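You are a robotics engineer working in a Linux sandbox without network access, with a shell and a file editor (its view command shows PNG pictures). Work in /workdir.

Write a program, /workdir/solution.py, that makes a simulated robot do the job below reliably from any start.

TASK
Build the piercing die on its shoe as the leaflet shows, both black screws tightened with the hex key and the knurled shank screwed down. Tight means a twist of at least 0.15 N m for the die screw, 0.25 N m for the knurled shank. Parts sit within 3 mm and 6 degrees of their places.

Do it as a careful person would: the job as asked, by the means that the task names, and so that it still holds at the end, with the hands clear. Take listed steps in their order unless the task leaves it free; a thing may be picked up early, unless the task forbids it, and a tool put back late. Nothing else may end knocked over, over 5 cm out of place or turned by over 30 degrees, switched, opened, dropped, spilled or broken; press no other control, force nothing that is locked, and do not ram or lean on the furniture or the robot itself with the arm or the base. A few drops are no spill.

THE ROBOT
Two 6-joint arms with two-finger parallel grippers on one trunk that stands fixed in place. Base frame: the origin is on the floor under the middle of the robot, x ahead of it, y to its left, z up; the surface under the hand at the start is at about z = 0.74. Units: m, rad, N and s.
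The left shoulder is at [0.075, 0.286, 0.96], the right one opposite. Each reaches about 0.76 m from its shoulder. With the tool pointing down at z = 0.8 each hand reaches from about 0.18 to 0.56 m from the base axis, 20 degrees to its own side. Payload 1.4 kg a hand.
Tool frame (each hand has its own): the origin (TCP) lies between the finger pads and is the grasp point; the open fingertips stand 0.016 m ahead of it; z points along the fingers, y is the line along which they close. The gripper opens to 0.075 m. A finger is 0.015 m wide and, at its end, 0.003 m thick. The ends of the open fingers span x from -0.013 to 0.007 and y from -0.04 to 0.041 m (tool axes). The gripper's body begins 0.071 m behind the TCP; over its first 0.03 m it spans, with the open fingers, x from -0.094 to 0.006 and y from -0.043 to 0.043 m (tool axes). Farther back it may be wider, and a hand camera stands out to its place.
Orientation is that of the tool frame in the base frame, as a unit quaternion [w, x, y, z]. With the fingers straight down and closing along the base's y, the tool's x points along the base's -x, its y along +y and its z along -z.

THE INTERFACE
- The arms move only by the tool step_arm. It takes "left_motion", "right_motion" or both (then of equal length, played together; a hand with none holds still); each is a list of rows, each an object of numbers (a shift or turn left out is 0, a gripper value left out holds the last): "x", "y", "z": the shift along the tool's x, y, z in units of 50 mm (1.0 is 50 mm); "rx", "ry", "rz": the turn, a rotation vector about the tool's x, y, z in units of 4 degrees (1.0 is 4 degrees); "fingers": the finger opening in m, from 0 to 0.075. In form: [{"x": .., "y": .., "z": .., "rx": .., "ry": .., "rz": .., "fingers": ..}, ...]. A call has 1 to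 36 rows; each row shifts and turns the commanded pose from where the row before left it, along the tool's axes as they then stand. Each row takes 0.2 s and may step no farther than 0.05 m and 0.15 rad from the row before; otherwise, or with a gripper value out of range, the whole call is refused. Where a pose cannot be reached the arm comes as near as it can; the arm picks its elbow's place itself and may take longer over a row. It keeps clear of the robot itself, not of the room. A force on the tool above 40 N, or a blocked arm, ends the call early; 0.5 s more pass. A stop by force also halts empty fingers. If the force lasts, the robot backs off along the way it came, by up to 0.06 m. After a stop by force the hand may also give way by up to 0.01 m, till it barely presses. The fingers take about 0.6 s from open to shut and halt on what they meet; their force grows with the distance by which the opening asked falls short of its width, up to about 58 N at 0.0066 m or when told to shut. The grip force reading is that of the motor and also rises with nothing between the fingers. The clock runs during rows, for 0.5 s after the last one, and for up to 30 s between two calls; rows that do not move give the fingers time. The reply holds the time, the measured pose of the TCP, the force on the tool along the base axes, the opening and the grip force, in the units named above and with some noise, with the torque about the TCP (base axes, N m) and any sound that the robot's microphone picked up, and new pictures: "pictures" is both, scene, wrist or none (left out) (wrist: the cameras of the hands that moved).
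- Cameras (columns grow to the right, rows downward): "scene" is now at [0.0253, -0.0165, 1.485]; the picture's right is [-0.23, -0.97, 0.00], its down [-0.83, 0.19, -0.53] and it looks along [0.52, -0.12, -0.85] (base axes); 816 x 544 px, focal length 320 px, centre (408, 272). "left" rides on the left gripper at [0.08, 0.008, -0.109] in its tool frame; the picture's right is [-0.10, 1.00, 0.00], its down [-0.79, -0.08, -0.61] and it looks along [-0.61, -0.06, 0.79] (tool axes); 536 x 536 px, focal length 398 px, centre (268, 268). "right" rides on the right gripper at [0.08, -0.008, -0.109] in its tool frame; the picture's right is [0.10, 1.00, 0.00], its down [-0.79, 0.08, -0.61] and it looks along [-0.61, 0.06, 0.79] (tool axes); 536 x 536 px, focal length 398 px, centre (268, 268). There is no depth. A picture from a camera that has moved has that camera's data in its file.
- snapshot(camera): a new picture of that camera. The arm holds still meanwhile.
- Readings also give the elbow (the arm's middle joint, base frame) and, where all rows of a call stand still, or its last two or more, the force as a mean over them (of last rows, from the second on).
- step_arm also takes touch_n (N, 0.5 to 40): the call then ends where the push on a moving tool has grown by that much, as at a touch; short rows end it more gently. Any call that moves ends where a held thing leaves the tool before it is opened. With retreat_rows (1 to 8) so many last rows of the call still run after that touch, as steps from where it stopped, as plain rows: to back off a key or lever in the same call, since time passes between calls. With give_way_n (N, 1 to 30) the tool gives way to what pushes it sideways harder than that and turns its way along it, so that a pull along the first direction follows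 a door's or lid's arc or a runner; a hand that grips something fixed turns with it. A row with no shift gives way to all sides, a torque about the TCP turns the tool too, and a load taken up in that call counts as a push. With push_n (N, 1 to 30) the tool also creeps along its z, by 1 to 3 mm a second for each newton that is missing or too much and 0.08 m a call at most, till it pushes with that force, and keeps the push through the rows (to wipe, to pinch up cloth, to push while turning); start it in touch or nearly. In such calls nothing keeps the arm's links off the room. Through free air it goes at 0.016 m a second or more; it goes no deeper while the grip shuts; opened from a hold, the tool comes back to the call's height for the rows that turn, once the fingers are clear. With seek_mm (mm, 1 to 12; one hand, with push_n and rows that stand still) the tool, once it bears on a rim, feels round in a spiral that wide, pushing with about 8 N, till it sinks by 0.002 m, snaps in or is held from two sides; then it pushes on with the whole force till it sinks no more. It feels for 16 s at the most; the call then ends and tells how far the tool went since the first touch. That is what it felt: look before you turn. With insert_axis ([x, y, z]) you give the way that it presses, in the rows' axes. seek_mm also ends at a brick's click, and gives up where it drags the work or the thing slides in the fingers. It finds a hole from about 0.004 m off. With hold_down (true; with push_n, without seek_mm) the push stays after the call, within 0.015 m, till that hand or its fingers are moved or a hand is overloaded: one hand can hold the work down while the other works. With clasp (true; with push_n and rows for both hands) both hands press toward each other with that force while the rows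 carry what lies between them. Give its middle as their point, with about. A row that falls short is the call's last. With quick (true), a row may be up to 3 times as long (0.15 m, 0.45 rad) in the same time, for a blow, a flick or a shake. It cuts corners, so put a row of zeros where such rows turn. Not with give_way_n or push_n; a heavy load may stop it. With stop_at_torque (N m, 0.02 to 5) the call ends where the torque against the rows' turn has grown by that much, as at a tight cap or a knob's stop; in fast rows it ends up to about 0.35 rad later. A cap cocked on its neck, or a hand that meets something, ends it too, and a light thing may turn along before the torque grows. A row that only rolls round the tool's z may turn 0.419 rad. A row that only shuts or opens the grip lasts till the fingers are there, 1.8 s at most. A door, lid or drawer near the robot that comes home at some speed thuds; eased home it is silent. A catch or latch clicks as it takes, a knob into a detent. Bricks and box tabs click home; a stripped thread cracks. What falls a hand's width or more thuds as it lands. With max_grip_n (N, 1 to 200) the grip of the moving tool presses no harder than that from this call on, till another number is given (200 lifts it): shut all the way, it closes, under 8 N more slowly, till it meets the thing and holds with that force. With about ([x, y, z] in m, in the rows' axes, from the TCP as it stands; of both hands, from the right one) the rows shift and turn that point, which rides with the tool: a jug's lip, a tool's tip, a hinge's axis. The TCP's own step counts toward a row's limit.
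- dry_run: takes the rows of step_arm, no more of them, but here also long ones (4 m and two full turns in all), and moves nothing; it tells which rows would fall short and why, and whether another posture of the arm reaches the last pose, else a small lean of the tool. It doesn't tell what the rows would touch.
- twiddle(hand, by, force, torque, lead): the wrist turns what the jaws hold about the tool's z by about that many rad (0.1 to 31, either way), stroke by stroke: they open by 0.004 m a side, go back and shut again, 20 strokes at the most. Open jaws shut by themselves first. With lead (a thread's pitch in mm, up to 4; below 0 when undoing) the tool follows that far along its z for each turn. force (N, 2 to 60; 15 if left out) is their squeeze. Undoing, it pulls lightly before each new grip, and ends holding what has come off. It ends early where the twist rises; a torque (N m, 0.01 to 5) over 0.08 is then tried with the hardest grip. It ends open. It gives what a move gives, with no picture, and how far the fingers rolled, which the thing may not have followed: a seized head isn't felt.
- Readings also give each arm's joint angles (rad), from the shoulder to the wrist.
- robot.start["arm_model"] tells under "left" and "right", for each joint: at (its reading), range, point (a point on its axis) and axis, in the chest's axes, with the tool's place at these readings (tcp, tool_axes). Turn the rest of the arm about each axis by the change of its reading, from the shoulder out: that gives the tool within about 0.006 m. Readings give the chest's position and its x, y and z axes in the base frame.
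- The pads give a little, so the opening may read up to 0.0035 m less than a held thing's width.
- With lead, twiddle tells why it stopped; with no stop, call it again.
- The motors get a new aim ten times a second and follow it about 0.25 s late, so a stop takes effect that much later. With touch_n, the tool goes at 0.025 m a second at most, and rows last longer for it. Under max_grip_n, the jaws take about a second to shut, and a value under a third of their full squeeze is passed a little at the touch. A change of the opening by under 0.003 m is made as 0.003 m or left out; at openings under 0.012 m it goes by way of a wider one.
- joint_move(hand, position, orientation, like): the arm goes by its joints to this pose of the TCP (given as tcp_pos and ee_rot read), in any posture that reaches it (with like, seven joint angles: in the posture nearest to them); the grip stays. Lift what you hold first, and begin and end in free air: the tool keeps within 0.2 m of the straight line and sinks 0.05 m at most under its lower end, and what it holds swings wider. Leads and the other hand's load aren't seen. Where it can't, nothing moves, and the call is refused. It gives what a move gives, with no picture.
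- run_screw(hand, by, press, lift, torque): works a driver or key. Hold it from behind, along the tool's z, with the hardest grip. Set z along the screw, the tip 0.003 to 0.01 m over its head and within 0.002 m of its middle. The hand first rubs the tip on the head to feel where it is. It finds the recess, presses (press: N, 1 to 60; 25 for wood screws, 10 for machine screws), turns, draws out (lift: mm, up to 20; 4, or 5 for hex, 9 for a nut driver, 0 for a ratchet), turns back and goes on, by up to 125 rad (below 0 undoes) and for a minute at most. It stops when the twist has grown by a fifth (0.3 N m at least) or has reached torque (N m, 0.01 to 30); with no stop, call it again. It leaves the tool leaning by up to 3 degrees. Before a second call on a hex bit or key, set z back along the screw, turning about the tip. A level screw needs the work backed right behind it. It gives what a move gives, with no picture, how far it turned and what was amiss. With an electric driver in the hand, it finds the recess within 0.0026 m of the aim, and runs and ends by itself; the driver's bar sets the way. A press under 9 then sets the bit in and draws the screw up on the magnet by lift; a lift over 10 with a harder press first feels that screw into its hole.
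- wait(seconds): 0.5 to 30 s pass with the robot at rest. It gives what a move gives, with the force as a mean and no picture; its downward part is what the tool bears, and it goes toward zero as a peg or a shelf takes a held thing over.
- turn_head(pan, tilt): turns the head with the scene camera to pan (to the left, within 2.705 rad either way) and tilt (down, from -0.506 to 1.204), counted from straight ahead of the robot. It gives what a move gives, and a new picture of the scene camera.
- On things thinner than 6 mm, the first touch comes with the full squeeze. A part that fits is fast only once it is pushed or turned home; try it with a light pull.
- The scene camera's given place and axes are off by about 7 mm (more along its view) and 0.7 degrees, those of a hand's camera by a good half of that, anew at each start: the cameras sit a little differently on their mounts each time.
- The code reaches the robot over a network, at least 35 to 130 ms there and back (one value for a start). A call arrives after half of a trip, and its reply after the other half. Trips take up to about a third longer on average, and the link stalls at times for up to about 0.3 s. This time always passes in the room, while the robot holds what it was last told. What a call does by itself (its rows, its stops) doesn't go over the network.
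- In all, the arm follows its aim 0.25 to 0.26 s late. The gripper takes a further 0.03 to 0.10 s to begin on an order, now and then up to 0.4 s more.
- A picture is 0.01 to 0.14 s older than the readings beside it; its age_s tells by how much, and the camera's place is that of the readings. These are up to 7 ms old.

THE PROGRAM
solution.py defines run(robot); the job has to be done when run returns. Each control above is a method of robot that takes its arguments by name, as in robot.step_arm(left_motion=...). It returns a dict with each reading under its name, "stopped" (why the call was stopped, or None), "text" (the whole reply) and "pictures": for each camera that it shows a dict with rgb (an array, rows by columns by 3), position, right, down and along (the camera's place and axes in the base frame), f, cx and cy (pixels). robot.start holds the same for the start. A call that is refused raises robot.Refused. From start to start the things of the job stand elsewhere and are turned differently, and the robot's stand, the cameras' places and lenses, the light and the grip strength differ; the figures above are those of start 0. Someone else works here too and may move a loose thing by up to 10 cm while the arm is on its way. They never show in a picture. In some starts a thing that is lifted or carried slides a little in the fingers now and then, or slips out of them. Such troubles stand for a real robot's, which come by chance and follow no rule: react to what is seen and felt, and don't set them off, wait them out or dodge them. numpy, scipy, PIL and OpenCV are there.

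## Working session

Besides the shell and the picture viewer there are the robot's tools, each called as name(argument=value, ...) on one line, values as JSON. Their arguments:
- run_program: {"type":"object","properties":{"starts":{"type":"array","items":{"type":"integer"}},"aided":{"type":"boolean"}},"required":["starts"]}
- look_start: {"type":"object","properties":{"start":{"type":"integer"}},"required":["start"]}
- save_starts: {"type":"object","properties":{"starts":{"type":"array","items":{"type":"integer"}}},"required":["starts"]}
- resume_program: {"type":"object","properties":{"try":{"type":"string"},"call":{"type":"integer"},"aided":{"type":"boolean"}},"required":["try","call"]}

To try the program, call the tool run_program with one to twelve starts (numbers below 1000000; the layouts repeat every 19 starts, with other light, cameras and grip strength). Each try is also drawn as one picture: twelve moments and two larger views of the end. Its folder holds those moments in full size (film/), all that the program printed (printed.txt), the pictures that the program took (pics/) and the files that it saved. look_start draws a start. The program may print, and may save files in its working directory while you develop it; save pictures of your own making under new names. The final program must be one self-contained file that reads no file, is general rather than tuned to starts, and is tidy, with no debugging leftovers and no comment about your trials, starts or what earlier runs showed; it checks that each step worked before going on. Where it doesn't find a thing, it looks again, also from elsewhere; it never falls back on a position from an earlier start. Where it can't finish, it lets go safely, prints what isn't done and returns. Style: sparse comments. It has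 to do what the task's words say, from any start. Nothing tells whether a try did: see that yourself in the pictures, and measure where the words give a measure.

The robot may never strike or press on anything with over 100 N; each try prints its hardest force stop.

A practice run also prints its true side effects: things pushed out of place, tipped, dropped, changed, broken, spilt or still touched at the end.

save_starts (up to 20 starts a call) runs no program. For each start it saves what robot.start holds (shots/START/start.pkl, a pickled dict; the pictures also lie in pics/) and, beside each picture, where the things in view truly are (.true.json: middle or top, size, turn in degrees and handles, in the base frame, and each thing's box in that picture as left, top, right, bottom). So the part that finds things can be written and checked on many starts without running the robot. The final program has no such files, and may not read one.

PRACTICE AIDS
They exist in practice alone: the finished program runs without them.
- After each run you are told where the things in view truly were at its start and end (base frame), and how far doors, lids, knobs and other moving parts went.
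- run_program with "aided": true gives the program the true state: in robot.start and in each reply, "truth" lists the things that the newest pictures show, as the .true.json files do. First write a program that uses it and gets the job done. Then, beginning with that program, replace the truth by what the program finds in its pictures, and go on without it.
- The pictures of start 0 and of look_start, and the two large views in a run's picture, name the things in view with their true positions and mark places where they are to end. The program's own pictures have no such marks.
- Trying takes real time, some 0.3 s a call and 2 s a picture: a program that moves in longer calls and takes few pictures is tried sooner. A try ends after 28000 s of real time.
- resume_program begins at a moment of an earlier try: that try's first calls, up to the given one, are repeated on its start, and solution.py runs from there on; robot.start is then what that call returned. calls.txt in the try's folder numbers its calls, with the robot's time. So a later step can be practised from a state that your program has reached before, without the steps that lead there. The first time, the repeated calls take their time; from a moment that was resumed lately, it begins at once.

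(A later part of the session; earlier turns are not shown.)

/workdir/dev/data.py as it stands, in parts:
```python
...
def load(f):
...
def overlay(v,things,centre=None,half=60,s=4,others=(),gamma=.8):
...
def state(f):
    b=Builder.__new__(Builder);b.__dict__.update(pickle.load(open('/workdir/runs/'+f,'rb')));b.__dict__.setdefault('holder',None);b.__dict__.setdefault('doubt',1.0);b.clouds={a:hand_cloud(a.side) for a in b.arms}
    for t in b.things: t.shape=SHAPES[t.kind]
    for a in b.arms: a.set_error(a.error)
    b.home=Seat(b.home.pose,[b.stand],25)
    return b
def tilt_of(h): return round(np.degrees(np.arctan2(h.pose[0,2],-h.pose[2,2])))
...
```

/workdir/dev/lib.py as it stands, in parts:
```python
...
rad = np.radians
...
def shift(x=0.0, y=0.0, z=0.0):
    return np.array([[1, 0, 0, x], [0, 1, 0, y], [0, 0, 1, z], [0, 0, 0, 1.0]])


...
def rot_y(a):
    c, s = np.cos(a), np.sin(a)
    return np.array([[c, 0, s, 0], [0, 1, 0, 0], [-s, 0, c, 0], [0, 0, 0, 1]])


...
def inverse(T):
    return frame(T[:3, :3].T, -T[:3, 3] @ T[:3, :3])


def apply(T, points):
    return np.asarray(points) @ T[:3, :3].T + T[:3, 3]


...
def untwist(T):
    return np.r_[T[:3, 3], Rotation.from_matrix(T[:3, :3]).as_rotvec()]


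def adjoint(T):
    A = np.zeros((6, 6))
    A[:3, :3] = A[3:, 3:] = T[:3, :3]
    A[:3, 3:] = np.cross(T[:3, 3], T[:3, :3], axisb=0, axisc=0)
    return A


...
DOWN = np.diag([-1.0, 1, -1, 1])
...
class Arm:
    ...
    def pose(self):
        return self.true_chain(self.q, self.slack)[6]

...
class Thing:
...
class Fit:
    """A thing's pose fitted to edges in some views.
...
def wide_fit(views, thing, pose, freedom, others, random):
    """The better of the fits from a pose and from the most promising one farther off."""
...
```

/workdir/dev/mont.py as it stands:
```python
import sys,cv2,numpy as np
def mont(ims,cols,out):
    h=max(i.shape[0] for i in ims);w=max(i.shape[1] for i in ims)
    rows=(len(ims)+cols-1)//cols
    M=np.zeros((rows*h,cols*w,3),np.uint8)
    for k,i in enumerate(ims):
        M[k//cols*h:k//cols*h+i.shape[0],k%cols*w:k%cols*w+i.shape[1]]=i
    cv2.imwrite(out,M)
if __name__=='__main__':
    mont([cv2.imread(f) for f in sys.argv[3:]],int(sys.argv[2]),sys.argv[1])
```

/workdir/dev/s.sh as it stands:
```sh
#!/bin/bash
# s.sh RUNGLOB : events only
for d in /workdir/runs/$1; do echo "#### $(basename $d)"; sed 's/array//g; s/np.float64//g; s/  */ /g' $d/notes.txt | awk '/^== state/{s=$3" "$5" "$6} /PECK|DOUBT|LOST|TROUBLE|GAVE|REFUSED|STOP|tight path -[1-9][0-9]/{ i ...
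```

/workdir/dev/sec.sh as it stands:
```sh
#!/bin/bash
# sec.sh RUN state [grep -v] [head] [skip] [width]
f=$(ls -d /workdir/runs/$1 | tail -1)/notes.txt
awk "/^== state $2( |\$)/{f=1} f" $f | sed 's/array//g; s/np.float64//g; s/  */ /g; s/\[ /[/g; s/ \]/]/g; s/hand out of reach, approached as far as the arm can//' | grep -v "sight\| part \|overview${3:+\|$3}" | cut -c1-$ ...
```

```bash
cd /workdir/dev && cat > p7.py <<'EOF'
from data import *
import re
for d in sorted(glob.glob('/workdir/runs/05[5-9]_*')):
    out=[]
    for f in sorted(glob.glob(d+'/state*.pkl'),key=lambda f:int(re.findall(r'state(\d+)',f)[0])):
        s=pickle.load(open(f,'rb'))
        if s.get('held') is not None and s['held'].kind=='key' and s.get('origin'):
            h=s['origin'].hold;P=inverse(s['grip']);r=Rotation.from_matrix(P[:3,:3]@h.pose[:3,:3].T).as_rotvec()
            out.append(f"{np.degrees(r[1]):.0f}°{(apply(P,h.pinch)-(0,0,108))[[0,2]].round().astype(int)}")
    if out: print(d[-12:],tilt_of(h),' '.join(out))
EOF
python p7.py
```

```text
/057_start12 48 0°[0 0] 0°[0 0] -3°[1 3] 0°[ 0 -2] 3°[1 7]
/057_start17 16 0°[ 0 -1] -0°[ 1 -1] -1°[ 2 -1]
/057_start21 8 0°[1 0] -0°[0 1] -0°[1 0]
/057_start27 40 0°[ 0 -2] 0°[ 1 -1] -3°[-1 -1] -4°[2 5]
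/057_start33 32 -0°[ 1 -1] -1°[6 1] -6°[9 1]
s/057_start7 40 0°[1 0] 0°[ 0 -1] 0°[ 0 -2] -7°[7 0]
/059_start22 24 0°[ 0 -1] 1°[2 3] 3°[4 6]
/059_start23 40 0°[ 0 -1] -11°[2 3] 0°[1 1] -2°[5 1]
/059_start24 16 0°[0 0] 5°[2 2]
/059_start28 48 0°[0 1] 0°[ 0 -1] 4°[ 6 -2] 0°[1 2] -0°[1 0] -3°[-3  0]
/059_start31 48 -0°[ 0 -1] -4°[-4  6] 0°[1 0] -0°[1 0]
/059_start32 64 0°[ 0 -1]
/059_start49 56 0°[1 0] -6°[0 5] 0°[1 0] -5°[6 5]
/059_start67 48 0°[ 1 -1] -3°[-4  4] -7°[0 7]
```

run_program(starts=[24,32,49,38,44,54,56,53], aided=true)

```text
start 24: the program ran to its end; ended at 2404 s after 1744 calls; force stops 0; side effects: none; picture: runs/060_start24/film.png
truly, at the start (base frame, m): guide pillar middle [0.443, 0.22, 0.801], turned -90.0 degrees; dowel pin middle [0.268, -0.089, 0.757], turned 175.0 degrees; die button middle [0.256, 0.218, 0.752], turned 31.0 degrees; die spring middle [0.432, -0.527, 0.765], turned -177.0 degrees; guide bush middle [0.504, -0.3, 0.753], turned -120.0 degrees; punch middle [0.506, 0.082, 0.764], turned -141.0 degrees; guide pillar middle [0.443, 0.17, 0.801], turned -90.0 degrees; dowel pin middle [0.328, -0.005, 0.757], turned -52.0 degrees; die button middle [0.292, -0.011, 0.752], turned 174.0 degrees; die spring middle [0.284, -0.247, 0.765], turned -157.0 degrees; guide bush middle [0.357, -0.277, 0.753], turned -104.0 degrees; punch middle [0.605, 0.206, 0.764], turned 135.0 degrees; die block middle [0.488, -0.389, 0.748], turned 161.0 degrees; punch plate middle [0.327, -0.341, 0.749], turned -3.0 degrees; die screw middle [0.511, 0.158, 0.745], turned -147.0 degrees; die screw middle [0.52, 0.02, 0.745], turned -23.0 degrees
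truly, at the end (base frame, m): guide pillar middle [0.409, -0.168, 0.8], turned -101.0 degrees; guide bush middle [0.41, -0.167, 0.83], turned -177.0 degrees; knurled shank middle [0.408, -0.109, 0.859], turned 177.0 degrees
calls 1743 real 1770 cpu 168 MB 407

start 32: the program ran to its end; ended at 2470 s after 1906 calls; force stops 0; side effects: none; picture: runs/060_start32/film.png
truly, at the start (base frame, m): guide pillar middle [0.543, 0.37, 0.801], turned -90.0 degrees; dowel pin middle [0.65, 0.235, 0.757], turned 108.0 degrees; die button middle [0.631, 0.059, 0.752], turned -134.0 degrees; die spring middle [0.399, -0.391, 0.765], turned -151.0 degrees; guide bush middle [0.613, -0.055, 0.753], turned -33.0 degrees; punch middle [0.408, 0.469, 0.764], turned 22.0 degrees; dowel pin middle [0.473, 0.463, 0.757], turned -170.0 degrees; die button middle [0.352, 0.273, 0.752], turned -38.0 degrees; die spring middle [0.399, -0.07, 0.765], turned -2.0 degrees; guide bush middle [0.512, -0.21, 0.753], turned -127.0 degrees; punch middle [0.627, 0.446, 0.764], turned -30.0 degrees; die block middle [0.608, -0.148, 0.748], turned -24.0 degrees; punch plate middle [0.406, -0.187, 0.749], turned 58.0 degrees; die screw middle [0.328, 0.063, 0.745], turned -149.0 degrees; die screw middle [0.577, 0.16, 0.745], turned -127.0 degrees; knurled shank middle [0.456, 0.188, 0.758], turned 45.0 degrees
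truly, at the end (base frame, m): guide pillar middle [0.508, 0.098, 0.8], turned -169.0 degrees; guide bush middle [0.508, 0.098, 0.829], turned -22.0 degrees; guide pillar middle [0.509, -0.018, 0.8], turned -120.0 degrees; guide bush middle [0.509, -0.018, 0.829], turned -97.0 degrees; punch middle [0.508, 0.053, 0.819], turned -89.0 degrees; punch plate middle [0.508, 0.04, 0.824], turned 91.0 degrees; knurled shank middle [0.508, 0.04, 0.859], turned -176.0 degrees
calls 1905 real 1785 cpu 141 MB 425

start 49: the program ran to its end; ended at 2314 s after 1711 calls; force stops 0; side effects: none; picture: runs/060_start49/film.png
truly, at the start (base frame, m): guide pillar middle [0.493, 0.02, 0.801], turned -90.0 degrees; dowel pin middle [0.47, -0.145, 0.745], turned 91.0 degrees; die button middle [0.592, -0.227, 0.752], turned -157.0 degrees; die spring middle [0.593, -0.31, 0.765], turned -51.0 degrees; guide bush middle [0.563, -0.41, 0.753], turned 141.0 degrees; punch middle [0.268, -0.139, 0.764], turned -49.0 degrees; guide pillar middle [0.493, -0.03, 0.801], turned -90.0 degrees; dowel pin middle [0.273, 0.0, 0.757], turned 141.0 degrees; die button middle [0.393, -0.187, 0.752], turned 148.0 degrees; die spring middle [0.371, -0.68, 0.765], turned -109.0 degrees; guide bush middle [0.343, -0.433, 0.753], turned -73.0 degrees; punch middle [0.297, -0.04, 0.764], turned 120.0 degrees; die block middle [0.565, -0.508, 0.748], turned 109.0 degrees; punch plate middle [0.391, -0.557, 0.749], turned 34.0 degrees; die screw middle [0.33, -0.108, 0.745], turned -119.0 degrees; die screw middle [0.548, -0.163, 0.745], turned 70.0 degrees
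truly, at the end (base frame, m): guide pillar middle [0.457, -0.252, 0.8], turned -166.0 degrees; die spring middle [0.457, -0.252, 0.79], turned -95.0 degrees; guide bush middle [0.456, -0.253, 0.83], turned 5.0 degrees; punch middle [0.457, -0.299, 0.819], turned -149.0 degrees; die block middle [0.458, -0.31, 0.773], turned 90.0 degrees; punch plate middle [0.458, -0.311, 0.824], turned -89.0 degrees; knurled shank middle [0.458, -0.311, 0.859], turned -162.0 degrees
calls 1710 real 1726 cpu 187 MB 402

start 38: the program ran to its end; ended at 3141 s after 2434 calls; force stops 0; side effects: none; picture: runs/060_start38/film.png
truly, at the start (base frame, m): guide pillar middle [0.543, 0.17, 0.801], turned -90.0 degrees; dowel pin middle [0.351, 0.018, 0.757], turned 85.0 degrees; die button middle [0.639, 0.057, 0.752], turned 127.0 degrees; die spring middle [0.608, -0.252, 0.765], turned 170.0 degrees; guide bush middle [0.384, -0.483, 0.753], turned 12.0 degrees; punch middle [0.46, -0.041, 0.764], turned 135.0 degrees; guide pillar middle [0.543, 0.12, 0.801], turned -90.0 degrees; dowel pin middle [0.64, -0.068, 0.757], turned 45.0 degrees; die button middle [0.355, 0.138, 0.752], turned -172.0 degrees; die spring middle [0.368, -0.235, 0.765], turned -133.0 degrees; guide bush middle [0.41, -0.542, 0.753], turned 16.0 degrees; punch middle [0.495, 0.293, 0.764], turned -67.0 degrees; die block middle [0.561, -0.335, 0.748], turned -111.0 degrees; punch plate middle [0.39, -0.366, 0.749], turned 92.0 degrees; die screw middle [0.377, 0.073, 0.745], turned -111.0 degrees; die screw middle [0.359, -0.143, 0.745], turned -143.0 degrees
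truly, at the end (base frame, m): guide pillar middle [0.507, -0.102, 0.8], turned -89.0 degrees; guide bush middle [0.51, -0.218, 0.83], turned -67.0 degrees; punch middle [0.508, -0.173, 0.819], turned -73.0 degrees; guide pillar middle [0.509, -0.218, 0.8], turned -180.0 degrees; punch middle [0.508, -0.148, 0.819], turned -155.0 degrees; punch plate middle [0.508, -0.16, 0.824], turned 92.0 degrees; knurled shank middle [0.508, -0.16, 0.859], turned 114.0 degrees
calls 2433 real 2178 cpu 165 MB 379

start 44: the program ran to its end; ended at 2298 s after 1740 calls; force stops 0; side effects: none; picture: runs/060_start44/film.png
truly, at the start (base frame, m): guide pillar middle [0.543, 0.27, 0.801], turned -90.0 degrees; dowel pin middle [0.603, 0.152, 0.757], turned 38.0 degrees; die button middle [0.339, 0.273, 0.752], turned -14.0 degrees; die spring middle [0.474, -0.258, 0.765], turned -132.0 degrees; guide bush middle [0.628, -0.336, 0.753], turned 16.0 degrees; punch middle [0.405, 0.367, 0.764], turned -26.0 degrees; guide pillar middle [0.543, 0.22, 0.801], turned -90.0 degrees; dowel pin middle [0.429, 0.021, 0.757], turned 0.0 degrees; die button middle [0.73, 0.241, 0.752], turned 157.0 degrees; die spring middle [0.609, -0.072, 0.765], turned -179.0 degrees; guide bush middle [0.415, -0.262, 0.753], turned 161.0 degrees; die block middle [0.629, 0.056, 0.748], turned -148.0 degrees; die screw middle [0.334, 0.219, 0.745], turned -16.0 degrees; die screw middle [0.346, 0.116, 0.745], turned 129.0 degrees; knurled shank middle [0.434, 0.142, 0.781], turned -146.0 degrees
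truly, at the end (base frame, m): guide pillar middle [0.509, -0.118, 0.8], turned -89.0 degrees; die button middle [0.508, -0.073, 0.778], turned -134.0 degrees; die spring middle [0.509, -0.118, 0.79], turned -115.0 degrees; guide bush middle [0.508, -0.002, 0.829], turned 52.0 degrees; punch middle [0.508, -0.047, 0.819], turned -146.0 degrees; guide pillar middle [0.508, -0.002, 0.8], turned -76.0 degrees; dowel pin middle [0.49, -0.083, 0.763], turned -15.0 degrees; die button middle [0.508, -0.048, 0.778], turned 97.0 degrees; die spring middle [0.509, -0.002, 0.79], turned -149.0 degrees; guide bush middle [0.51, -0.118, 0.83], turned 23.0 degrees; punch middle [0.509, -0.072, 0.819], turned -32.0 degrees; die block middle [0.508, -0.06, 0.773], turned -90.0 degrees; punch plate middle [0.509, -0.06, 0.824], turned 91.0 degrees; die screw middle [0.49, -0.037, 0.774], turned 105.0 degrees; knurled shank middle [0.509, -0.06, 0.859], turned 173.0 degrees
calls 1739 real 1696 cpu 127 MB 414

start 54: the program ran to its end; ended at 605 s after 411 calls; force stops 0; side effects: none; picture: runs/060_start54/film.png
truly, at the start (base frame, m): guide pillar middle [0.393, 0.52, 0.801], turned -90.0 degrees; dowel pin middle [0.289, 0.346, 0.757], turned 101.0 degrees; die button middle [0.442, 0.257, 0.752], turned 6.0 degrees; die spring middle [0.498, 0.075, 0.765], turned -119.0 degrees; guide bush middle [0.407, -0.101, 0.753], turned -162.0 degrees; punch middle [0.506, 0.312, 0.764], turned 8.0 degrees; guide pillar middle [0.393, 0.47, 0.801], turned -90.0 degrees; die spring middle [0.34, -0.136, 0.765], turned 28.0 degrees; guide bush middle [0.402, -0.034, 0.753], turned -63.0 degrees; punch middle [0.431, 0.518, 0.764], turned 52.0 degrees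; die block middle [0.481, 0.16, 0.748], turned 54.0 degrees; punch plate middle [0.246, 0.025, 0.749], turned -158.0 degrees; die screw middle [0.511, 0.491, 0.745], turned 150.0 degrees; die screw middle [0.415, 0.356, 0.745], turned -21.0 degrees; knurled shank middle [0.213, 0.401, 0.759], turned 79.0 degrees; red hex key middle [0.468, -0.19, 0.805], turned -90.0 degrees
truly, at the end (base frame, m): dowel pin middle [0.376, 0.213, 0.763], turned -5.0 degrees; die button middle [0.359, 0.178, 0.778], turned -82.0 degrees; die spring middle [0.498, 0.075, 0.765], turned -119.0 degrees; guide bush middle [0.407, -0.101, 0.753], turned -162.0 degrees; punch middle [0.506, 0.312, 0.764], turned 8.0 degrees; dowel pin middle [0.34, 0.167, 0.763], turned 95.0 degrees; die button middle [0.357, 0.198, 0.789], turned -22.0 degrees; guide bush middle [0.402, -0.034, 0.753], turned -63.0 degrees; die block middle [0.358, 0.19, 0.773], turned -90.0 degrees; punch plate middle [0.246, 0.025, 0.749], turned -158.0 degrees; die screw middle [0.415, 0.356, 0.745], turned -21.0 degrees
GAVE UP no button is within reach fit a button
calls 410 real 456 cpu 73 MB 420

start 56: the program ran to its end; ended at 2818 s after 1842 calls; force stops 0; side effects: none; picture: runs/060_start56/film.png
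truly, at the start (base frame, m): guide pillar middle [0.493, 0.22, 0.801], turned -90.0 degrees; dowel pin middle [0.396, -0.004, 0.757], turned 12.0 degrees; die button middle [0.303, -0.122, 0.752], turned -85.0 degrees; die spring middle [0.534, -0.398, 0.765], turned -158.0 degrees; guide bush middle [0.455, -0.292, 0.753], turned 52.0 degrees; guide pillar middle [0.493, 0.17, 0.801], turned -90.0 degrees; dowel pin middle [0.377, -0.047, 0.757], turned 161.0 degrees; die button middle [0.571, 0.059, 0.752], turned 93.0 degrees; die spring middle [0.365, -0.19, 0.765], turned -118.0 degrees; guide bush middle [0.577, -0.279, 0.753], turned -179.0 degrees; punch middle [0.354, -0.128, 0.764], turned 166.0 degrees; die block middle [0.569, -0.175, 0.748], turned 116.0 degrees; punch plate middle [0.353, -0.496, 0.749], turned -130.0 degrees; die screw middle [0.286, 0.223, 0.745], turned -125.0 degrees; die screw middle [0.377, 0.063, 0.745], turned 3.0 degrees; knurled shank middle [0.571, -0.008, 0.759], turned 133.0 degrees
truly, at the end (base frame, m): dowel pin middle [0.44, -0.133, 0.762], turned 176.0 degrees; guide bush middle [0.456, -0.052, 0.83], turned -141.0 degrees; die block middle [0.458, -0.11, 0.773], turned 90.0 degrees; punch plate middle [0.457, -0.11, 0.824], turned -89.0 degrees; die screw middle [0.44, -0.087, 0.774], turned 78.0 degrees; knurled shank middle [0.457, -0.11, 0.859], turned 173.0 degrees
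calls 1841 real 2045 cpu 282 MB 398

start 53: the program ran to its end; ended at 2679 s after 1934 calls; force stops 0; side effects: none; picture: runs/060_start53/film.png
truly, at the start (base frame, m): guide pillar middle [0.543, 0.27, 0.801], turned -90.0 degrees; dowel pin middle [0.371, 0.314, 0.757], turned 158.0 degrees; die button middle [0.404, 0.007, 0.752], turned 119.0 degrees; die spring middle [0.631, -0.034, 0.765], turned -179.0 degrees; guide bush middle [0.424, -0.252, 0.753], turned -18.0 degrees; punch middle [0.343, -0.008, 0.764], turned -137.0 degrees; guide pillar middle [0.543, 0.22, 0.801], turned -90.0 degrees; dowel pin middle [0.527, 0.084, 0.757], turned 80.0 degrees; die button middle [0.623, 0.106, 0.752], turned -47.0 degrees; die spring middle [0.507, -0.239, 0.765], turned 46.0 degrees; guide bush middle [0.429, -0.449, 0.753], turned 80.0 degrees; punch middle [0.644, -0.14, 0.764], turned -98.0 degrees; die block middle [0.632, -0.287, 0.748], turned -122.0 degrees; punch plate middle [0.346, -0.195, 0.749], turned 101.0 degrees; die screw middle [0.458, 0.35, 0.745], turned 125.0 degrees; die screw middle [0.362, 0.263, 0.745], turned -179.0 degrees
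truly, at the end (base frame, m): guide pillar middle [0.509, -0.118, 0.8], turned -89.0 degrees; die spring middle [0.507, -0.002, 0.79], turned -147.0 degrees; guide bush middle [0.509, -0.118, 0.829], turned 42.0 degrees; punch middle [0.508, -0.072, 0.819], turned -135.0 degrees; guide pillar middle [0.507, -0.002, 0.8], turned -79.0 degrees; dowel pin middle [0.49, -0.083, 0.762], turned 35.0 degrees; die spring middle [0.508, -0.118, 0.79], turned 60.0 degrees; guide bush middle [0.506, -0.002, 0.83], turned 161.0 degrees; punch middle [0.507, -0.047, 0.819], turned -66.0 degrees; die block middle [0.508, -0.06, 0.773], turned -90.0 degrees; punch plate middle [0.508, -0.06, 0.824], turned 92.0 degrees; die screw middle [0.49, -0.037, 0.774], turned -79.0 degrees; knurled shank middle [0.508, -0.06, 0.859], turned -88.0 degrees
calls 1933 real 1892 cpu 151 MB 424
```

```bash
cd /workdir && dev/s.sh '060*' 50 600; ls runs/060_start54 | head -30
```

```text
#### 060_start24
[1032 a pillar] TROUBLE left hand lands on something; DOUBT;* LOST pillar is not in its place; TROUBLE right hand lands on something;+
[1335 a spring]  STOP right stopped in row 1 (right hand): held th; LOST spring slipped out of the fingers;
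#### 060_start32
[306 a button]+
[506  ]  STOP left None [('left hand out of reach, approac;  STOP left None [('left hand out of reach, approac;  STOP left None [('left hand out of reach, approac;
[834  ] TROUBLE key has slipped in the fingers;
#### 060_start38
[489  ] TROUBLE key has slipped in the fingers;
[586  ] TROUBLE key has slipped in the fingers;++
[1177  ] TROUBLE key has slipped in the fingers;+
[2003 a spring] LOST spring is not where it was;
#### 060_start44
[331 a button]++
#### 060_start49
[792  ] TROUBLE key has slipped in the fingers;
[1198  ]+
#### 060_start53
[345 a button] LOST button is not where it was;
[905  ] TROUBLE key has slipped in the fingers;
[1678 a bush]  STOP left None [('left hand out of reach, approac;
#### 060_start54
[321 a button] DOUBT;* LOST button is not in its place; GAVE UP no button is within reach;
#### 060_start56
[374 a screw] TROUBLE screw lies otherwise than it seemed; TROUBLE screw lies otherwise than it seemed; TROUBLE screw lies otherwise than it seemed; TROUBLE screw lies otherwise than it seemed; TROUBLE screw sits askew in the fingers;
[814  ] TROUBLE key has slipped in the fingers;
[919  ] TROUBLE key has slipped in the fingers;
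calls.txt
film
film.png
log.pkl
notes.txt
pics
printed.txt
shots
solution.py
state195.pkl
state226.pkl
state260.pkl
state290.pkl
state321.pkl
state408.pkl
```

```bash
cd /workdir && dev/sec.sh 060_start54 321 'wide \|settle' 70 1 200; ls runs/060_start54/shots | tail -30
```

```text
== state 321 fit a button
button plan left 0.4 1.49 tilt 0 [1.5 0. 31.] drop 6 [230.32 661.24 12.5] to [351.37 210.84 25.]
 spot button q 2.23 1.0 share 0.56 116 [2.5 -1.5 0.] [0.12 -0.06 -0.08 -0.11]
 miss [0.65 -0.03 0.68]
 grip 17.5 19.0 [0.87 0.06 0.57 0.07 0.2 -0.12]
 vantages 100 [(353, -133, 27)] barred 0
 host left 0.81 146 [0.16 0.08 0.91 -0.04 -0.07 -0.02] [0.32 0.35 0.42]
 widehost 0.51 0.52 [-0.36 -0.43 0.32]
 host right 0.51 166 [-1.2 -0.33 0.37 -0.03 -0.07 0.03] [0.92 0.93 0.74]
 track 2 0.51 96 [-1.17 3.46 -1.58] slip [4.19 -0.34 1.29 0.05 -0.29 -0.01] arm [-0.7 -0.62 -0.25] [0.41 0.31 0.65]
 miss [0.57 0.13 0.05]
 down 6.2 1.68 [-0.47 1.51] F [-2.6 -2.3 16.4] 0.8
 host left 0.65 135 [-1.04 0.24 -0.52 -0.03 -0.06 0.13] [0.32 0.34 0.41]
 widehost 0.54 0.55 [-0.67 -0.56 0.44]
 host right 0.54 139 [-1.06 -0.09 0.3 0.01 -0.07 0.03] [0.94 0.95 0.76]
 track 2 0.49 69 [1.09 0.24 0.3] slip [0.92 -0.01 0.5 0. 0.49 0.] arm [0.41 -1.06 0.33] [0.6 0.34 0.75]
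 foot [0.47 1.49 -4.24]
 down 5.45 -1 [0.44 1.77] F [0.6 -5.8 19.9] 3
 host left 0.73 165 [0.31 -0.75 1.27 -0.02 -0.04 0.09] [0.32 0.35 0.45]
 widehost 0.56 0.55 [-0.49 -0.41 0.38]
 host right 0.56 158 [-1.3 -0.23 0.63 0.01 -0.09 -0.02] [0.91 0.93 0.73]
 inspect button 0.3 141 [0.41 0.18 0.67] -0.01 [0.3, 0.32, 0.32, 0.3, 0.32] (([5.63, -12.84, 11.5]), -22.0, 35)
DOUBT
sweep 6 4 0 0
 host right 0.68 200 [-1.91 1.01 0.36 -0.21 -0.03 -0.01] [0.37 0.36 0.44]
 host left 0.67 203 [-0.69 0.32 1.17 -0.04 0. 0.06] [0.33 0.39 0.49]
 host left 0.81 194 [-0.24 0.31 0.07 0.01 0.02 -0.07] [0.33 0.33 0.45]
 host left 0.71 205 [-0.11 -0.34 1.24 0.01 -0.13 0.04] [0.34 0.32 0.44]
 inspect button 0.28 299 [0.75 -0.35 -0.62] -0.06 [0.28, 0.22, 0.2, 0.19, 0.24] (([5.63, -12.84, 11.5]), -22.0, 35)
DOUBT
LOST the button is not in its place
sweep 96 9 0 0
GAVE UP no button is within reach
== state 408 
0308_022_track.pkl
0308_022_track.png
0308_023_track.pkl
0308_023_track.png
0321_024_seat.pkl
0321_024_seat.png
0321_025_seat.pkl
0321_025_seat.png
0326_026_spot.pkl
0326_026_spot.png
0340_027_track.pkl
0340_027_track.png
0340_028_track.pkl
0340_028_track.png
0349_029_track.pkl
0349_029_track.png
0349_030_track.pkl
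0349_030_track.png
0357_031_seat.pkl
0357_031_seat.png
0357_032_seat.pkl
0357_032_seat.png
0374_033_seat.pkl
0374_033_seat.png
0374_034_seat.pkl
0374_034_seat.png
0374_035_seat.pkl
0374_035_seat.png
0374_036_seat.pkl
0374_036_seat.png
```

```bash
cd /workdir/dev && cat sh.py && python sh.py 060_start54 spot,track,seat 322 380
```

```text
import sys,glob,cv2
from mont import mont
d=sorted(glob.glob(f'/workdir/runs/{sys.argv[1]}'))[-1];pat=sys.argv[2] if len(sys.argv)>2 else '';lo,hi=(int(a) for a in sys.argv[3:5]) if len(sys.argv)>4 else (0,1e9)
F=[f for f in sorted(glob.glob(d+'/shots/*.png')) if any(p in f.split('/')[-1] for p in pat.split(',')) and lo<=int(f.split('/')[-1][:4])<=hi][:16]
mont([cv2.imread(f) for f in F],4 if len(F)>6 or len(F)==4 else min(3,len(F)),'/workdir/v/a.png');print(len(F))
11
```

View /workdir/v/a.png

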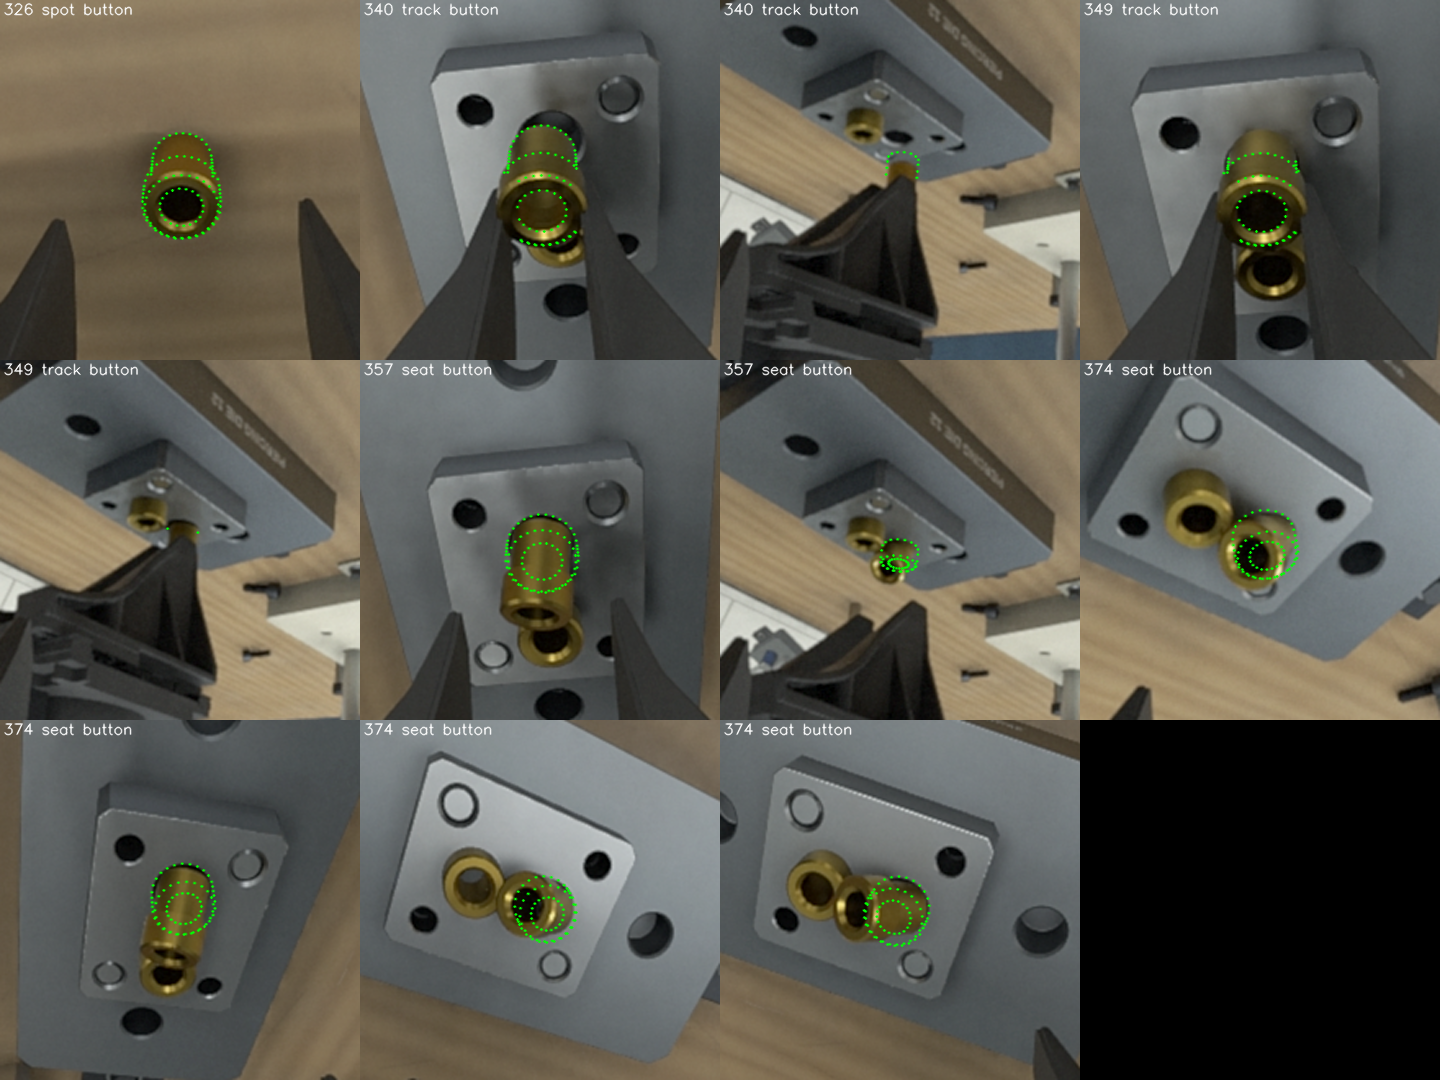

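```bash
cd /workdir && cat src/m4_edges.py src/m2_view.py; grep -n "^32[1-9]\|^33[0-9]\|^34[0-9]\|^35[0-7]" runs/060_start54/calls.txt | cut -c1-130
```

```text
# ---------------------------------------------------------------- edge fitting

def edge_points(view, thing, pose, others):
    """Points and tangents, in the thing's frame, of the edges that the view should show."""
    if isinstance(thing, Group):
        return thing.edges(view, pose, others)
    to_camera = inverse(view.pose) @ pose
    eye = inverse(to_camera)[:3, 3]
    shape = thing.shape
    step = max(4 * norm(eye) / view.f, shape.radius / 22)
    lines = []
    if shape.round or thing.kind in ('key', 'stand'):
        for solid in shape.solids:
            hull = cv2.convexHull(view.pixels(apply(to_camera, solid.vertices)).astype(np.float32), returnPoints=False)
            lines.append(polygon(solid.vertices[hull[:, 0]], step))
    if thing.kind != 'key':
        top = shape.solids[-1 if shape.round else 0]
        steepness = (eye[2] - top.pose[2, 3] - top.half[2]) / norm(eye)
        if steepness > (0.2 if shape.round else 0.14):
            lines.append(polygon(top.section(top.half[2], top.chamfer), step))
            lines += [ring(*hole, 20) for hole in shape.holes if steepness > 0.2]
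    if not lines:
        return np.zeros((0, 3)), np.zeros((0, 3))
    points, tangents = (np.vstack(column) for column in zip(*lines))
    if thing.kind == 'spring':  # its coil ends lie under its full height
        points[:, 2] = points[:, 2].clip(3, shape.height - 3)
    world = apply(pose, points)
    seen = view.shows(view.project(world))
    seen &= ~Obstacles([Thing(thing.kind, pose), *others, *view.screens]).hidden(world, view.pose[:3, 3])
    return points[seen], tangents[seen]


def find_edges(image, pixels, normals, reach):
    """Offset along each normal to the strongest edge nearby, and its strength."""
    s = np.arange(-reach - 1, reach + 1.01, 0.5)
    profile = sample(image, pixels[:, None] + s[:, None] * normals[:, None])
    slope, s = norm(profile[:, 2:] - profile[:, :-2], axis=2), s[1:-1]
    k = np.argmax((slope * np.exp(-0.5 * (s / reach) ** 2))[:, 1:-1], 1) + 1
    a, b, c = (slope[np.arange(len(k)), k + j] for j in (-1, 0, 1))
    return s[k] + 0.5 * np.clip(0.5 * (a - c) / np.minimum(a - 2 * b + c, -1e-6), -1, 1), b


class Group:
    """Things that keep their places to each other, in the frame of a point near them."""
    kind = None

    def __init__(self, members, point):
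        self.members, self.pose = members, shift(*point)

    def edges(self, view, pose, others):
        lines = []
        for thing in self.members:
            local = inverse(self.pose) @ thing.pose
            points, tangents = edge_points(view, thing, pose @ local, [t for t in others if t is not thing])
            lines.append((apply(local, points), tangents @ local[:3, :3].T))
        return (np.vstack(column) for column in zip(*lines))


def motions(views, thing, pose, freedom):
    """How a thing moves in each view, and last in the world: by its freedom, and by each camera's play."""
    count = freedom.shape[1]
    ways = np.zeros((len(views) + 1, 6, count + 3 * len(views)))
    ways[..., :count] = freedom
    for i, view in enumerate(views):
        columns, play = slice(count + 3 * i, count + 3 * i + 3), pose[:3, :3].T @ view.play
        ways[i, :3, columns] -= play
        if view.carries is thing:
            ways[:, :3, columns] += play
    return ways


class Fit:
    """A thing's pose fitted to edges in some views.

    The pose moves along the columns of freedom (twists in the thing's frame, each as long as its
    expected error). Gives the share of edge points that were matched, and the information gained.
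    """

    def __init__(self, views, thing, pose, freedom, others=(), reaches=(6, 4, 2, 2), start=0.0):
        ways = motions(views, thing, pose, freedom)
        size = ways.shape[2]
        moved = np.zeros(size) + start
        self.poses, self.share = [pose @ twist(x) for x in ways @ moved], 0.0
        images = [view.image for view in views]
        for reach in reaches:
            terms = [self.match(*seen, thing, others, reach) for seen in zip(views, images, self.poses)]
            J, offsets, strength = (np.concatenate(column) for column in zip(*terms))
            self.count = len(offsets)
            if self.count < 12:
                self.share = 0.0
                break
            # Blur makes a part look a little thicker or thinner, in each view by its own amount.
            swell = np.repeat(0.4 * (thing.kind in PARTS) * np.eye(len(views)), [len(term[1]) for term in terms], 0)
            A = np.c_[np.vstack([term[0] @ way for term, way in zip(terms, ways)]), swell]
            step = np.zeros(A.shape[1])
            for scale in (reach / 1.5, reach / 3, reach / 5, reach / 5):
                weights = np.clip(strength / 6 - 0.4, 0, 1) / (scale ** 2 + (offsets - A @ step) ** 2) / 4
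                covariance = np.linalg.inv(A.T * weights @ A + np.eye(len(step)))
                step = covariance @ (A.T * weights @ offsets - np.pad(moved, (0, len(views))))
            moved += step[:size]
            self.poses = [T @ twist(x) for T, x in zip(self.poses, ways @ step[:size])]
            self.share = np.mean((abs(offsets - A @ step) < 0.8) & (strength > 4))
            self.information, self.covariance = J.T * weights @ J, ways[-1] @ covariance[:size, :size] @ ways[-1].T
        self.pose = self.poses[-1]
        self.moved = moved[:freedom.shape[1]]  #dbg

    @staticmethod
    def match(view, image, pose, thing, others, reach):
        points, tangents = edge_points(view, thing, pose, others)
        T = inverse(view.pose) @ pose
        local = apply(T, points)
        pixels = view.pixels(local)
        normals = unit(view.pixels(apply(T, points + 0.1 * tangents)) - pixels)[:, ::-1] * (-1, 1)
        offsets, strength = find_edges(image, pixels, normals, reach)
        depth = np.maximum(local[:, 2:], 1)
        pull = np.c_[normals, -(normals * local[:, :2] / depth).sum(1)] * view.f / depth @ T[:3, :3]
        return np.c_[pull, np.cross(points, pull)], offsets, strength


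def wide_fit(views, thing, pose, freedom, others, random):
    """The better of the fits from a pose and from the most promising one farther off."""
    ways, outlines = motions(views, thing, pose, freedom), []
    for view in views:
        points, tangents = (a[::2] for a in edge_points(view, thing, pose, others))
        along = unit(view.project(apply(pose, points + 0.1 * tangents)) - view.project(apply(pose, points)))
        outlines.append((points, 1.5 * along[:, ::-1] * (-1, 1), cv2.GaussianBlur(view.image, (0, 0), 1)))
    best = np.zeros(ways.shape[2])
    for block in (slice(freedom.shape[1]), slice(freedom.shape[1], None)) * 2:
        draws = np.tile(best, (1200, 1))
        draws[1:, block] = random.normal(size=draws[1:, block].shape) * random.uniform(0.3, 3, (1199, 1))
        score = -1.5 * (draws ** 2).sum(1)
        for view, way, (points, across, image) in zip(views, ways, outlines):
            moves = (draws @ way.T)[:, None]
            pixels = view.project(apply(pose, points + moves[..., :3] + np.cross(moves[..., 3:], points)))
            score += np.minimum(norm(sample(image, pixels + across) - sample(image, pixels - across), axis=2), 30).sum(1)
        best = draws[score.argmax()]
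    near, far = (Fit(views, thing, pose, freedom, others, (reach, 3, 2, 2), start) for reach, start in ((6, 0), (3, best)))
    note('    wide', near.share, near.count, far.share, far.count)  #dbg
    return far if far.share * far.count ** 0.5 > 1.03 * near.share * near.count ** 0.5 else near


def freedom(pose, *motions):
    """Twists in a thing's frame for motions in the world: (direction, size) or (axis, size, point)."""
    columns = [np.r_[np.multiply(m[0], m[1]), 0, 0, 0] if len(m) == 2
               else m[1] * np.r_[np.cross(m[2], m[0]), m[0]] for m in motions]
    return adjoint(inverse(pose)) @ np.array(columns).T


def sliding(thing, pose, mm, angle, lift=0.01):
    middle = apply(pose, UP * thing.shape.height / 2)
    return freedom(pose, ((1, 0, 0), mm), ((0, 1, 0), mm), (UP, lift), (UP, angle, middle))


def loose(mm, angle):
    return np.diag([mm] * 3 + [angle] * 3)


def register(view, thing, others, span):
    """Fits the pose of a big thing that may lie span pixels from where it is expected."""
    if span < 8:
        return Fit([view], thing, thing.pose, loose(3, 0.015), others, (span, 3, 2, 2))
    image = view.image
    slope = np.sqrt((cv2.Sobel(image, -1, 1, 0) ** 2 + cv2.Sobel(image, -1, 0, 1) ** 2).sum(2))
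    slope = cv2.GaussianBlur(np.minimum(slope, 100), (0, 0), 2) * view.free
    offsets = np.mgrid[-span:span + 1:2, -span:span + 1:2].reshape(2, -1).T
    fits = []
    for turn in (0, -0.05, 0.05) if span > 25 else (0,):
        pose = thing.pose @ rot_z(turn)
        points = edge_points(view, thing, pose, others)[0]
        if len(points):
            best = offsets[sample(slope, view.project(apply(pose, points)) + offsets[:, None]).mean(1).argmax()]
            pose = shift(*view.pose[:3, :2] @ best * apply(inverse(view.pose), pose[:3, 3])[2] / view.f) @ pose
        fits.append(Fit([view], thing, pose, loose(15, 0.05), others, (8, 6, 4, 3, 2, 2)))
    return max(fits, key=lambda fit: fit.share)


# ---------------------------------------------------------------- pictures

def camera_frame(picture):
    u, _, v = np.linalg.svd(np.c_[picture['right'], picture['down'], picture['along']])
    return frame(u @ v, 1000 * np.array(picture['position']) - BENCH)


def sample(image, pixels):
    """Bilinear look-up at an array of (column, row)."""
    points = np.asarray(pixels, np.float32).reshape(-1, 2)
    count = len(points)
    grid = np.zeros((-(-count // 1024) * 1024 or 1024, 2), np.float32)
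    grid[:count] = points
    values = cv2.remap(image, grid.reshape(-1, 1024, 2), None, cv2.INTER_LINEAR)
    return values.reshape(len(grid), *image.shape[2:])[:count].reshape(*np.shape(pixels)[:-1], *image.shape[2:])


class View:
    """A picture with its camera's pose; that of a hand camera follows the arm's calibration."""
    play, carries, screens = np.zeros((3, 3)), None, ()

    def __init__(self, picture, arm=None):
        self.rgb = np.ascontiguousarray(picture['rgb'])
        self.f = picture['f']
        self.centre = np.array([picture['cx'], picture['cy']]) - 0.5
        self.arm = arm
        self.pose = camera_frame(picture)
        if arm:
            self.q, self.slack, self.width = arm.q, arm.slack, arm.width
        self.update()

    def update(self):
        self.free = np.zeros(self.rgb.shape[:2], np.uint8)
        self.free[2:-2, 2:-2] = 1
        if self.arm:
            self.tool = self.arm.true_chain(self.q, self.slack)[6]
            self.pose = self.tool @ self.arm.eye
            for side in (-1, 1):
                slices = [[(x, side * (self.width / 2 + y), z) for x, y in ((7, 0), (7, thick), (low, 0))]
                          for z, low, thick in FINGER]
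                for a, b in zip(slices, slices[1:]):
                    self.hide(apply(self.tool, a + b), 4)
            self.hide(apply(self.tool, list(product((7,), (-150, 150), (-54, -105)))), 4)

    def hide(self, points, border=2):
        local = apply(inverse(self.pose), points)
        if (local[:, 2] > 5).all():
            hull = cv2.convexHull(np.round(self.pixels(local)).astype(np.int32))
            cv2.fillConvexPoly(self.free, hull, 0)
            cv2.polylines(self.free, [hull], True, 0, 2 * border)

    def pixels(self, local):
        return local[..., :2] / np.maximum(local[..., 2:], 1) * self.f + self.centre

    def project(self, points):
        return self.pixels(apply(inverse(self.pose), points))

    def on_plane(self, pixels, z):
        rays = (np.asarray(pixels) - self.centre) / self.f @ self.pose[:3, :2].T + self.pose[:3, 2]
        return self.pose[:3, 3] + rays * (z - self.pose[2, 3]) / np.minimum(rays[..., 2:], -1e-3)

    def shows(self, pixels):
        return sample(self.free, pixels) > 0

    @property
    def image(self):
        return cv2.GaussianBlur(self.rgb.astype(np.float32), (0, 0), 0.7)
321:321 464.7 s snapshot
322:322 473.7 s step_arm
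323:323 474.4 s joint_move
324:324 478.9 s step_arm
325:325 479.7 s step_arm
326:326 479.8 s snapshot
327:327 481.2 s step_arm
328:328 481.9 s step_arm
329:329 482.7 s step_arm
330:330 483.4 s step_arm
331:331 484.2 s step_arm
332:332 485.2 s step_arm
333:333 486.8 s step_arm
334:334 491.3 s step_arm
335:335 492.1 s joint_move
336:336 493.4 s step_arm
337:337 493.4 s snapshot
338:338 498.7 s step_arm
339:339 499.4 s step_arm
340:340 499.5 s snapshot
341:341 500.6 s step_arm
342:342 501.4 s step_arm
343:343 502.1 s step_arm
344:344 503.1 s step_arm
345:345 504.1 s step_arm
346:346 504.9 s step_arm
347:347 504.9 s snapshot
348:348 505.7 s step_arm
349:349 505.7 s snapshot
350:350 506.9 s step_arm
351:351 507.6 s step_arm
352:352 508.6 s step_arm
353:353 509.8 s step_arm
354:354 510.6 s step_arm
355:355 510.6 s snapshot
356:356 511.4 s step_arm
357:357 511.4 s snapshot
```

```bash
cd /workdir/dev && cat > f1.py <<'EOF'
from data import *
import lib
lib.note=lambda *a:None
def loadshots(run,call,tag='track'):
    D=[pickle.load(open(f,'rb')) for f in sorted(glob.glob(f'/workdir/runs/{run}/shots/{call:04d}_*_{tag}.pkl'))]
    held=D[0]['held'];V=[d['view'] for d in D];V[0].carries=held
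    return V,held,[t for t in D[0]['all'] if t is not held],D[0]['grip']
if __name__=='__main__':
  rnd=np.random.default_rng(0)
  V,held,others,grip=loadshots(sys.argv[1],int(sys.argv[2]));arm=V[0].arm;tool=V[0].pose@inverse(arm.eye)
  print(grip[:3,3],np.degrees(untwist(grip@DOWN)[3:]))
  best=None
  for a in range(-40,41,8):
    g=shift(z=10)@rot_y(rad(a))@shift(z=-10)@grip
    slip=adjoint(inverse(g)@shift(z=8))@np.diag([1.5,.5,1.5,.006,.025,.006])
    f=wide_fit(V,held,tool@g,2*slip,others,rnd);P=f.poses[0]
    print(a,round(f.share,2),f.count,np.degrees(np.arccos(P[2,2])).round(),(inverse(tool)@P)[:3,3])
    if best is None or f.share>best.share: best=f
  mont([overlay(v,[Thing(held.kind,T)],Thing(held.kind,T).middle,60,5) for v,T in zip(V,best.poses)],2,'/workdir/v/a.png')
EOF
python f1.py 060_start54 340; python f1.py 060_start54 349 | head -0;  python f1.py 060_start54 340 >/dev/null
```

```text
[ 4.62 -0.35 31.75] [ 0.05 -0.5  -0.  ]
-40 0.35 82 40.0 [-9.76 -1.29 29.8 ]
-32 0.35 89 33.0 [-15.45  -0.54  34.56]
-24 0.47 79 26.0 [-8.59 -0.58 30.28]
-16 0.36 80 22.0 [-6.96 -0.6  30.49]
-8 0.6 94 3.0 [ 4.83 -0.27 30.76]
0 0.61 96 2.0 [ 5.03 -0.26 30.61]
8 0.46 105 8.0 [ 7.51 -0.19 33.15]
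16 0.56 88 15.0 [ 8.2  -0.21 27.22]
24 0.36 91 22.0 [ 9.1  -0.18 27.2 ]
32 0.47 93 30.0 [ 9.64  0.59 25.76]
40 0.34 96 41.0 [16.54  0.4  24.53]Exception ignored on flushing sys.stdout:
BrokenPipeError: [Errno 32] Broken pipe
```

View /workdir/v/a.png

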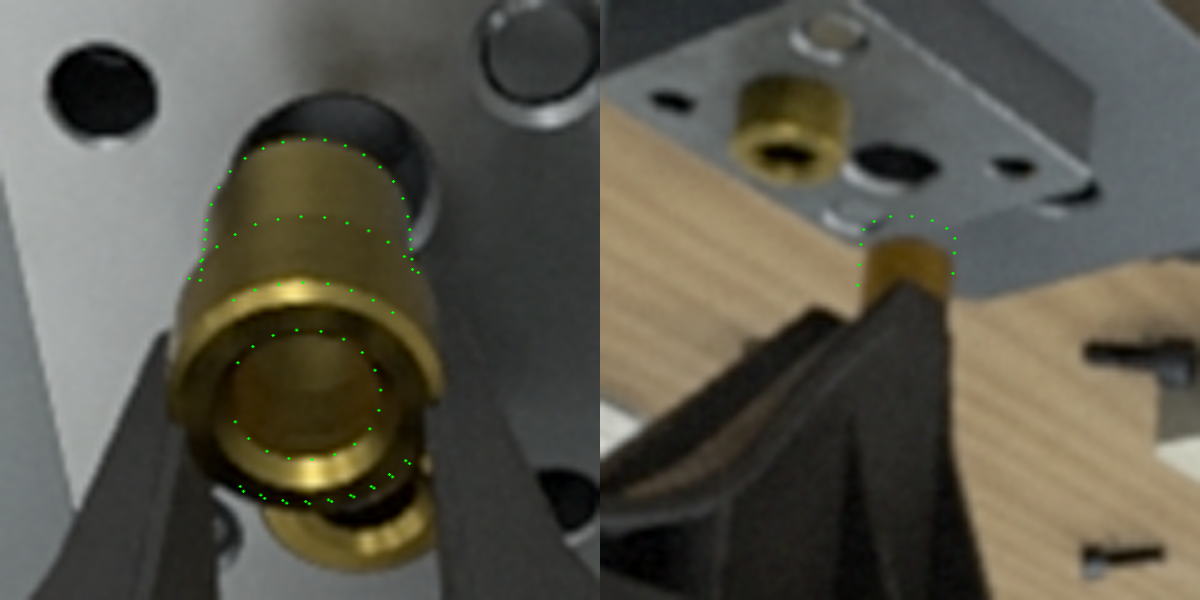

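```bash
cd /workdir/dev && cat > f2.py <<'EOF'
from f1 import *
rnd=np.random.default_rng(0)
V,held,others,grip=loadshots(sys.argv[1],int(sys.argv[2]));arm=V[0].arm;tool=V[0].pose@inverse(arm.eye)
R=[];t0=time.time()
for a,x,z in product(range(-24,25,8),range(-6,7,3),range(-9,7,3)):
    g=shift(x,0,z+10)@rot_y(rad(a))@shift(z=-10)@grip
    slip=adjoint(inverse(g)@shift(z=8))@np.diag([1.5,.5,1.5,.006,.05,.006])
    f=Fit(V,held,tool@g,slip,others,(4,3,2,2));P=f.poses[0];R.append((f.share,f.count,a,x,z,f))
R.sort(key=lambda r:-r[0]);print(time.time()-t0)
for s,c,a,x,z,f in R[:8]: P=f.poses[0];print(round(s,2),c,a,x,z,np.degrees(untwist(inverse(tool)@P@DOWN)[4]).round(),(inverse(tool)@P)[:3,3],f.pose[:3,3]-P[:3,3])
mont([overlay(v,[Thing(held.kind,T)],Thing(held.kind,T).middle,60,5) for v,T in zip(V,R[0][-1].poses)],2,'/workdir/v/a.png')
EOF
export OMP_NUM_THREADS=1; python f2.py 060_start54 349; python f2.py 060_start54 340
```

```text
2.8214833736419678
0.63 90 0 3 -6 -3.0 [ 6.05 -0.28 28.18] [ 0.06 -0.11 -0.09]
0.62 89 -8 3 -6 -4.0 [ 5.77 -0.31 28.17] [ 0.06 -0.12 -0.09]
0.59 68 -8 0 -3 -5.0 [ 4.37 -0.37 29.65] [ 0.03 -0.04 -0.02]
0.57 72 8 -3 3 9.0 [ 7.41 -0.41 33.59] [ 0.01 -0.02 -0.01]
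0.56 79 -8 3 -9 -5.0 [ 8.19 -0.28 23.04] [-0. -0.  0.]
0.54 72 0 0 3 2.0 [ 5.4  -0.45 33.75] [ 0.02 -0.02 -0.  ]
0.54 76 8 0 0 10.0 [ 9.28 -0.35 31.3 ] [ 0.04 -0.04 -0.02]
0.53 85 0 6 -9 -1.0 [ 9.84 -0.14 23.63] [ 0. -0. -0.]
2.8172757625579834
0.68 91 -8 3 -6 -4.0 [ 6.49  0.   26.86] [ 0.02 -0.08 -0.11]
0.67 92 0 3 -3 -3.0 [ 6.28 -0.07 27.71] [0.04 0.01 0.08]
0.61 94 -8 0 0 -3.0 [ 4.69 -0.3  31.01] [-0.03  0.01 -0.04]
0.58 72 -24 3 -9 -28.0 [-4.7  -0.11 23.72] [-0.03 -0.04 -0.12]
0.57 89 -8 6 -9 -4.0 [ 7.37  0.05 25.22] [ 0.03 -0.11 -0.14]
0.56 94 0 0 -3 0.0 [ 6.39 -0.03 28.29] [0.07 0.06 0.2 ]
0.53 96 0 0 0 -2.0 [ 4.85 -0.29 31.01] [-0.02  0.02 -0.01]
0.53 89 0 6 -9 -3.0 [ 8.15  0.1  24.27] [ 0.02 -0.03 -0.01]
```

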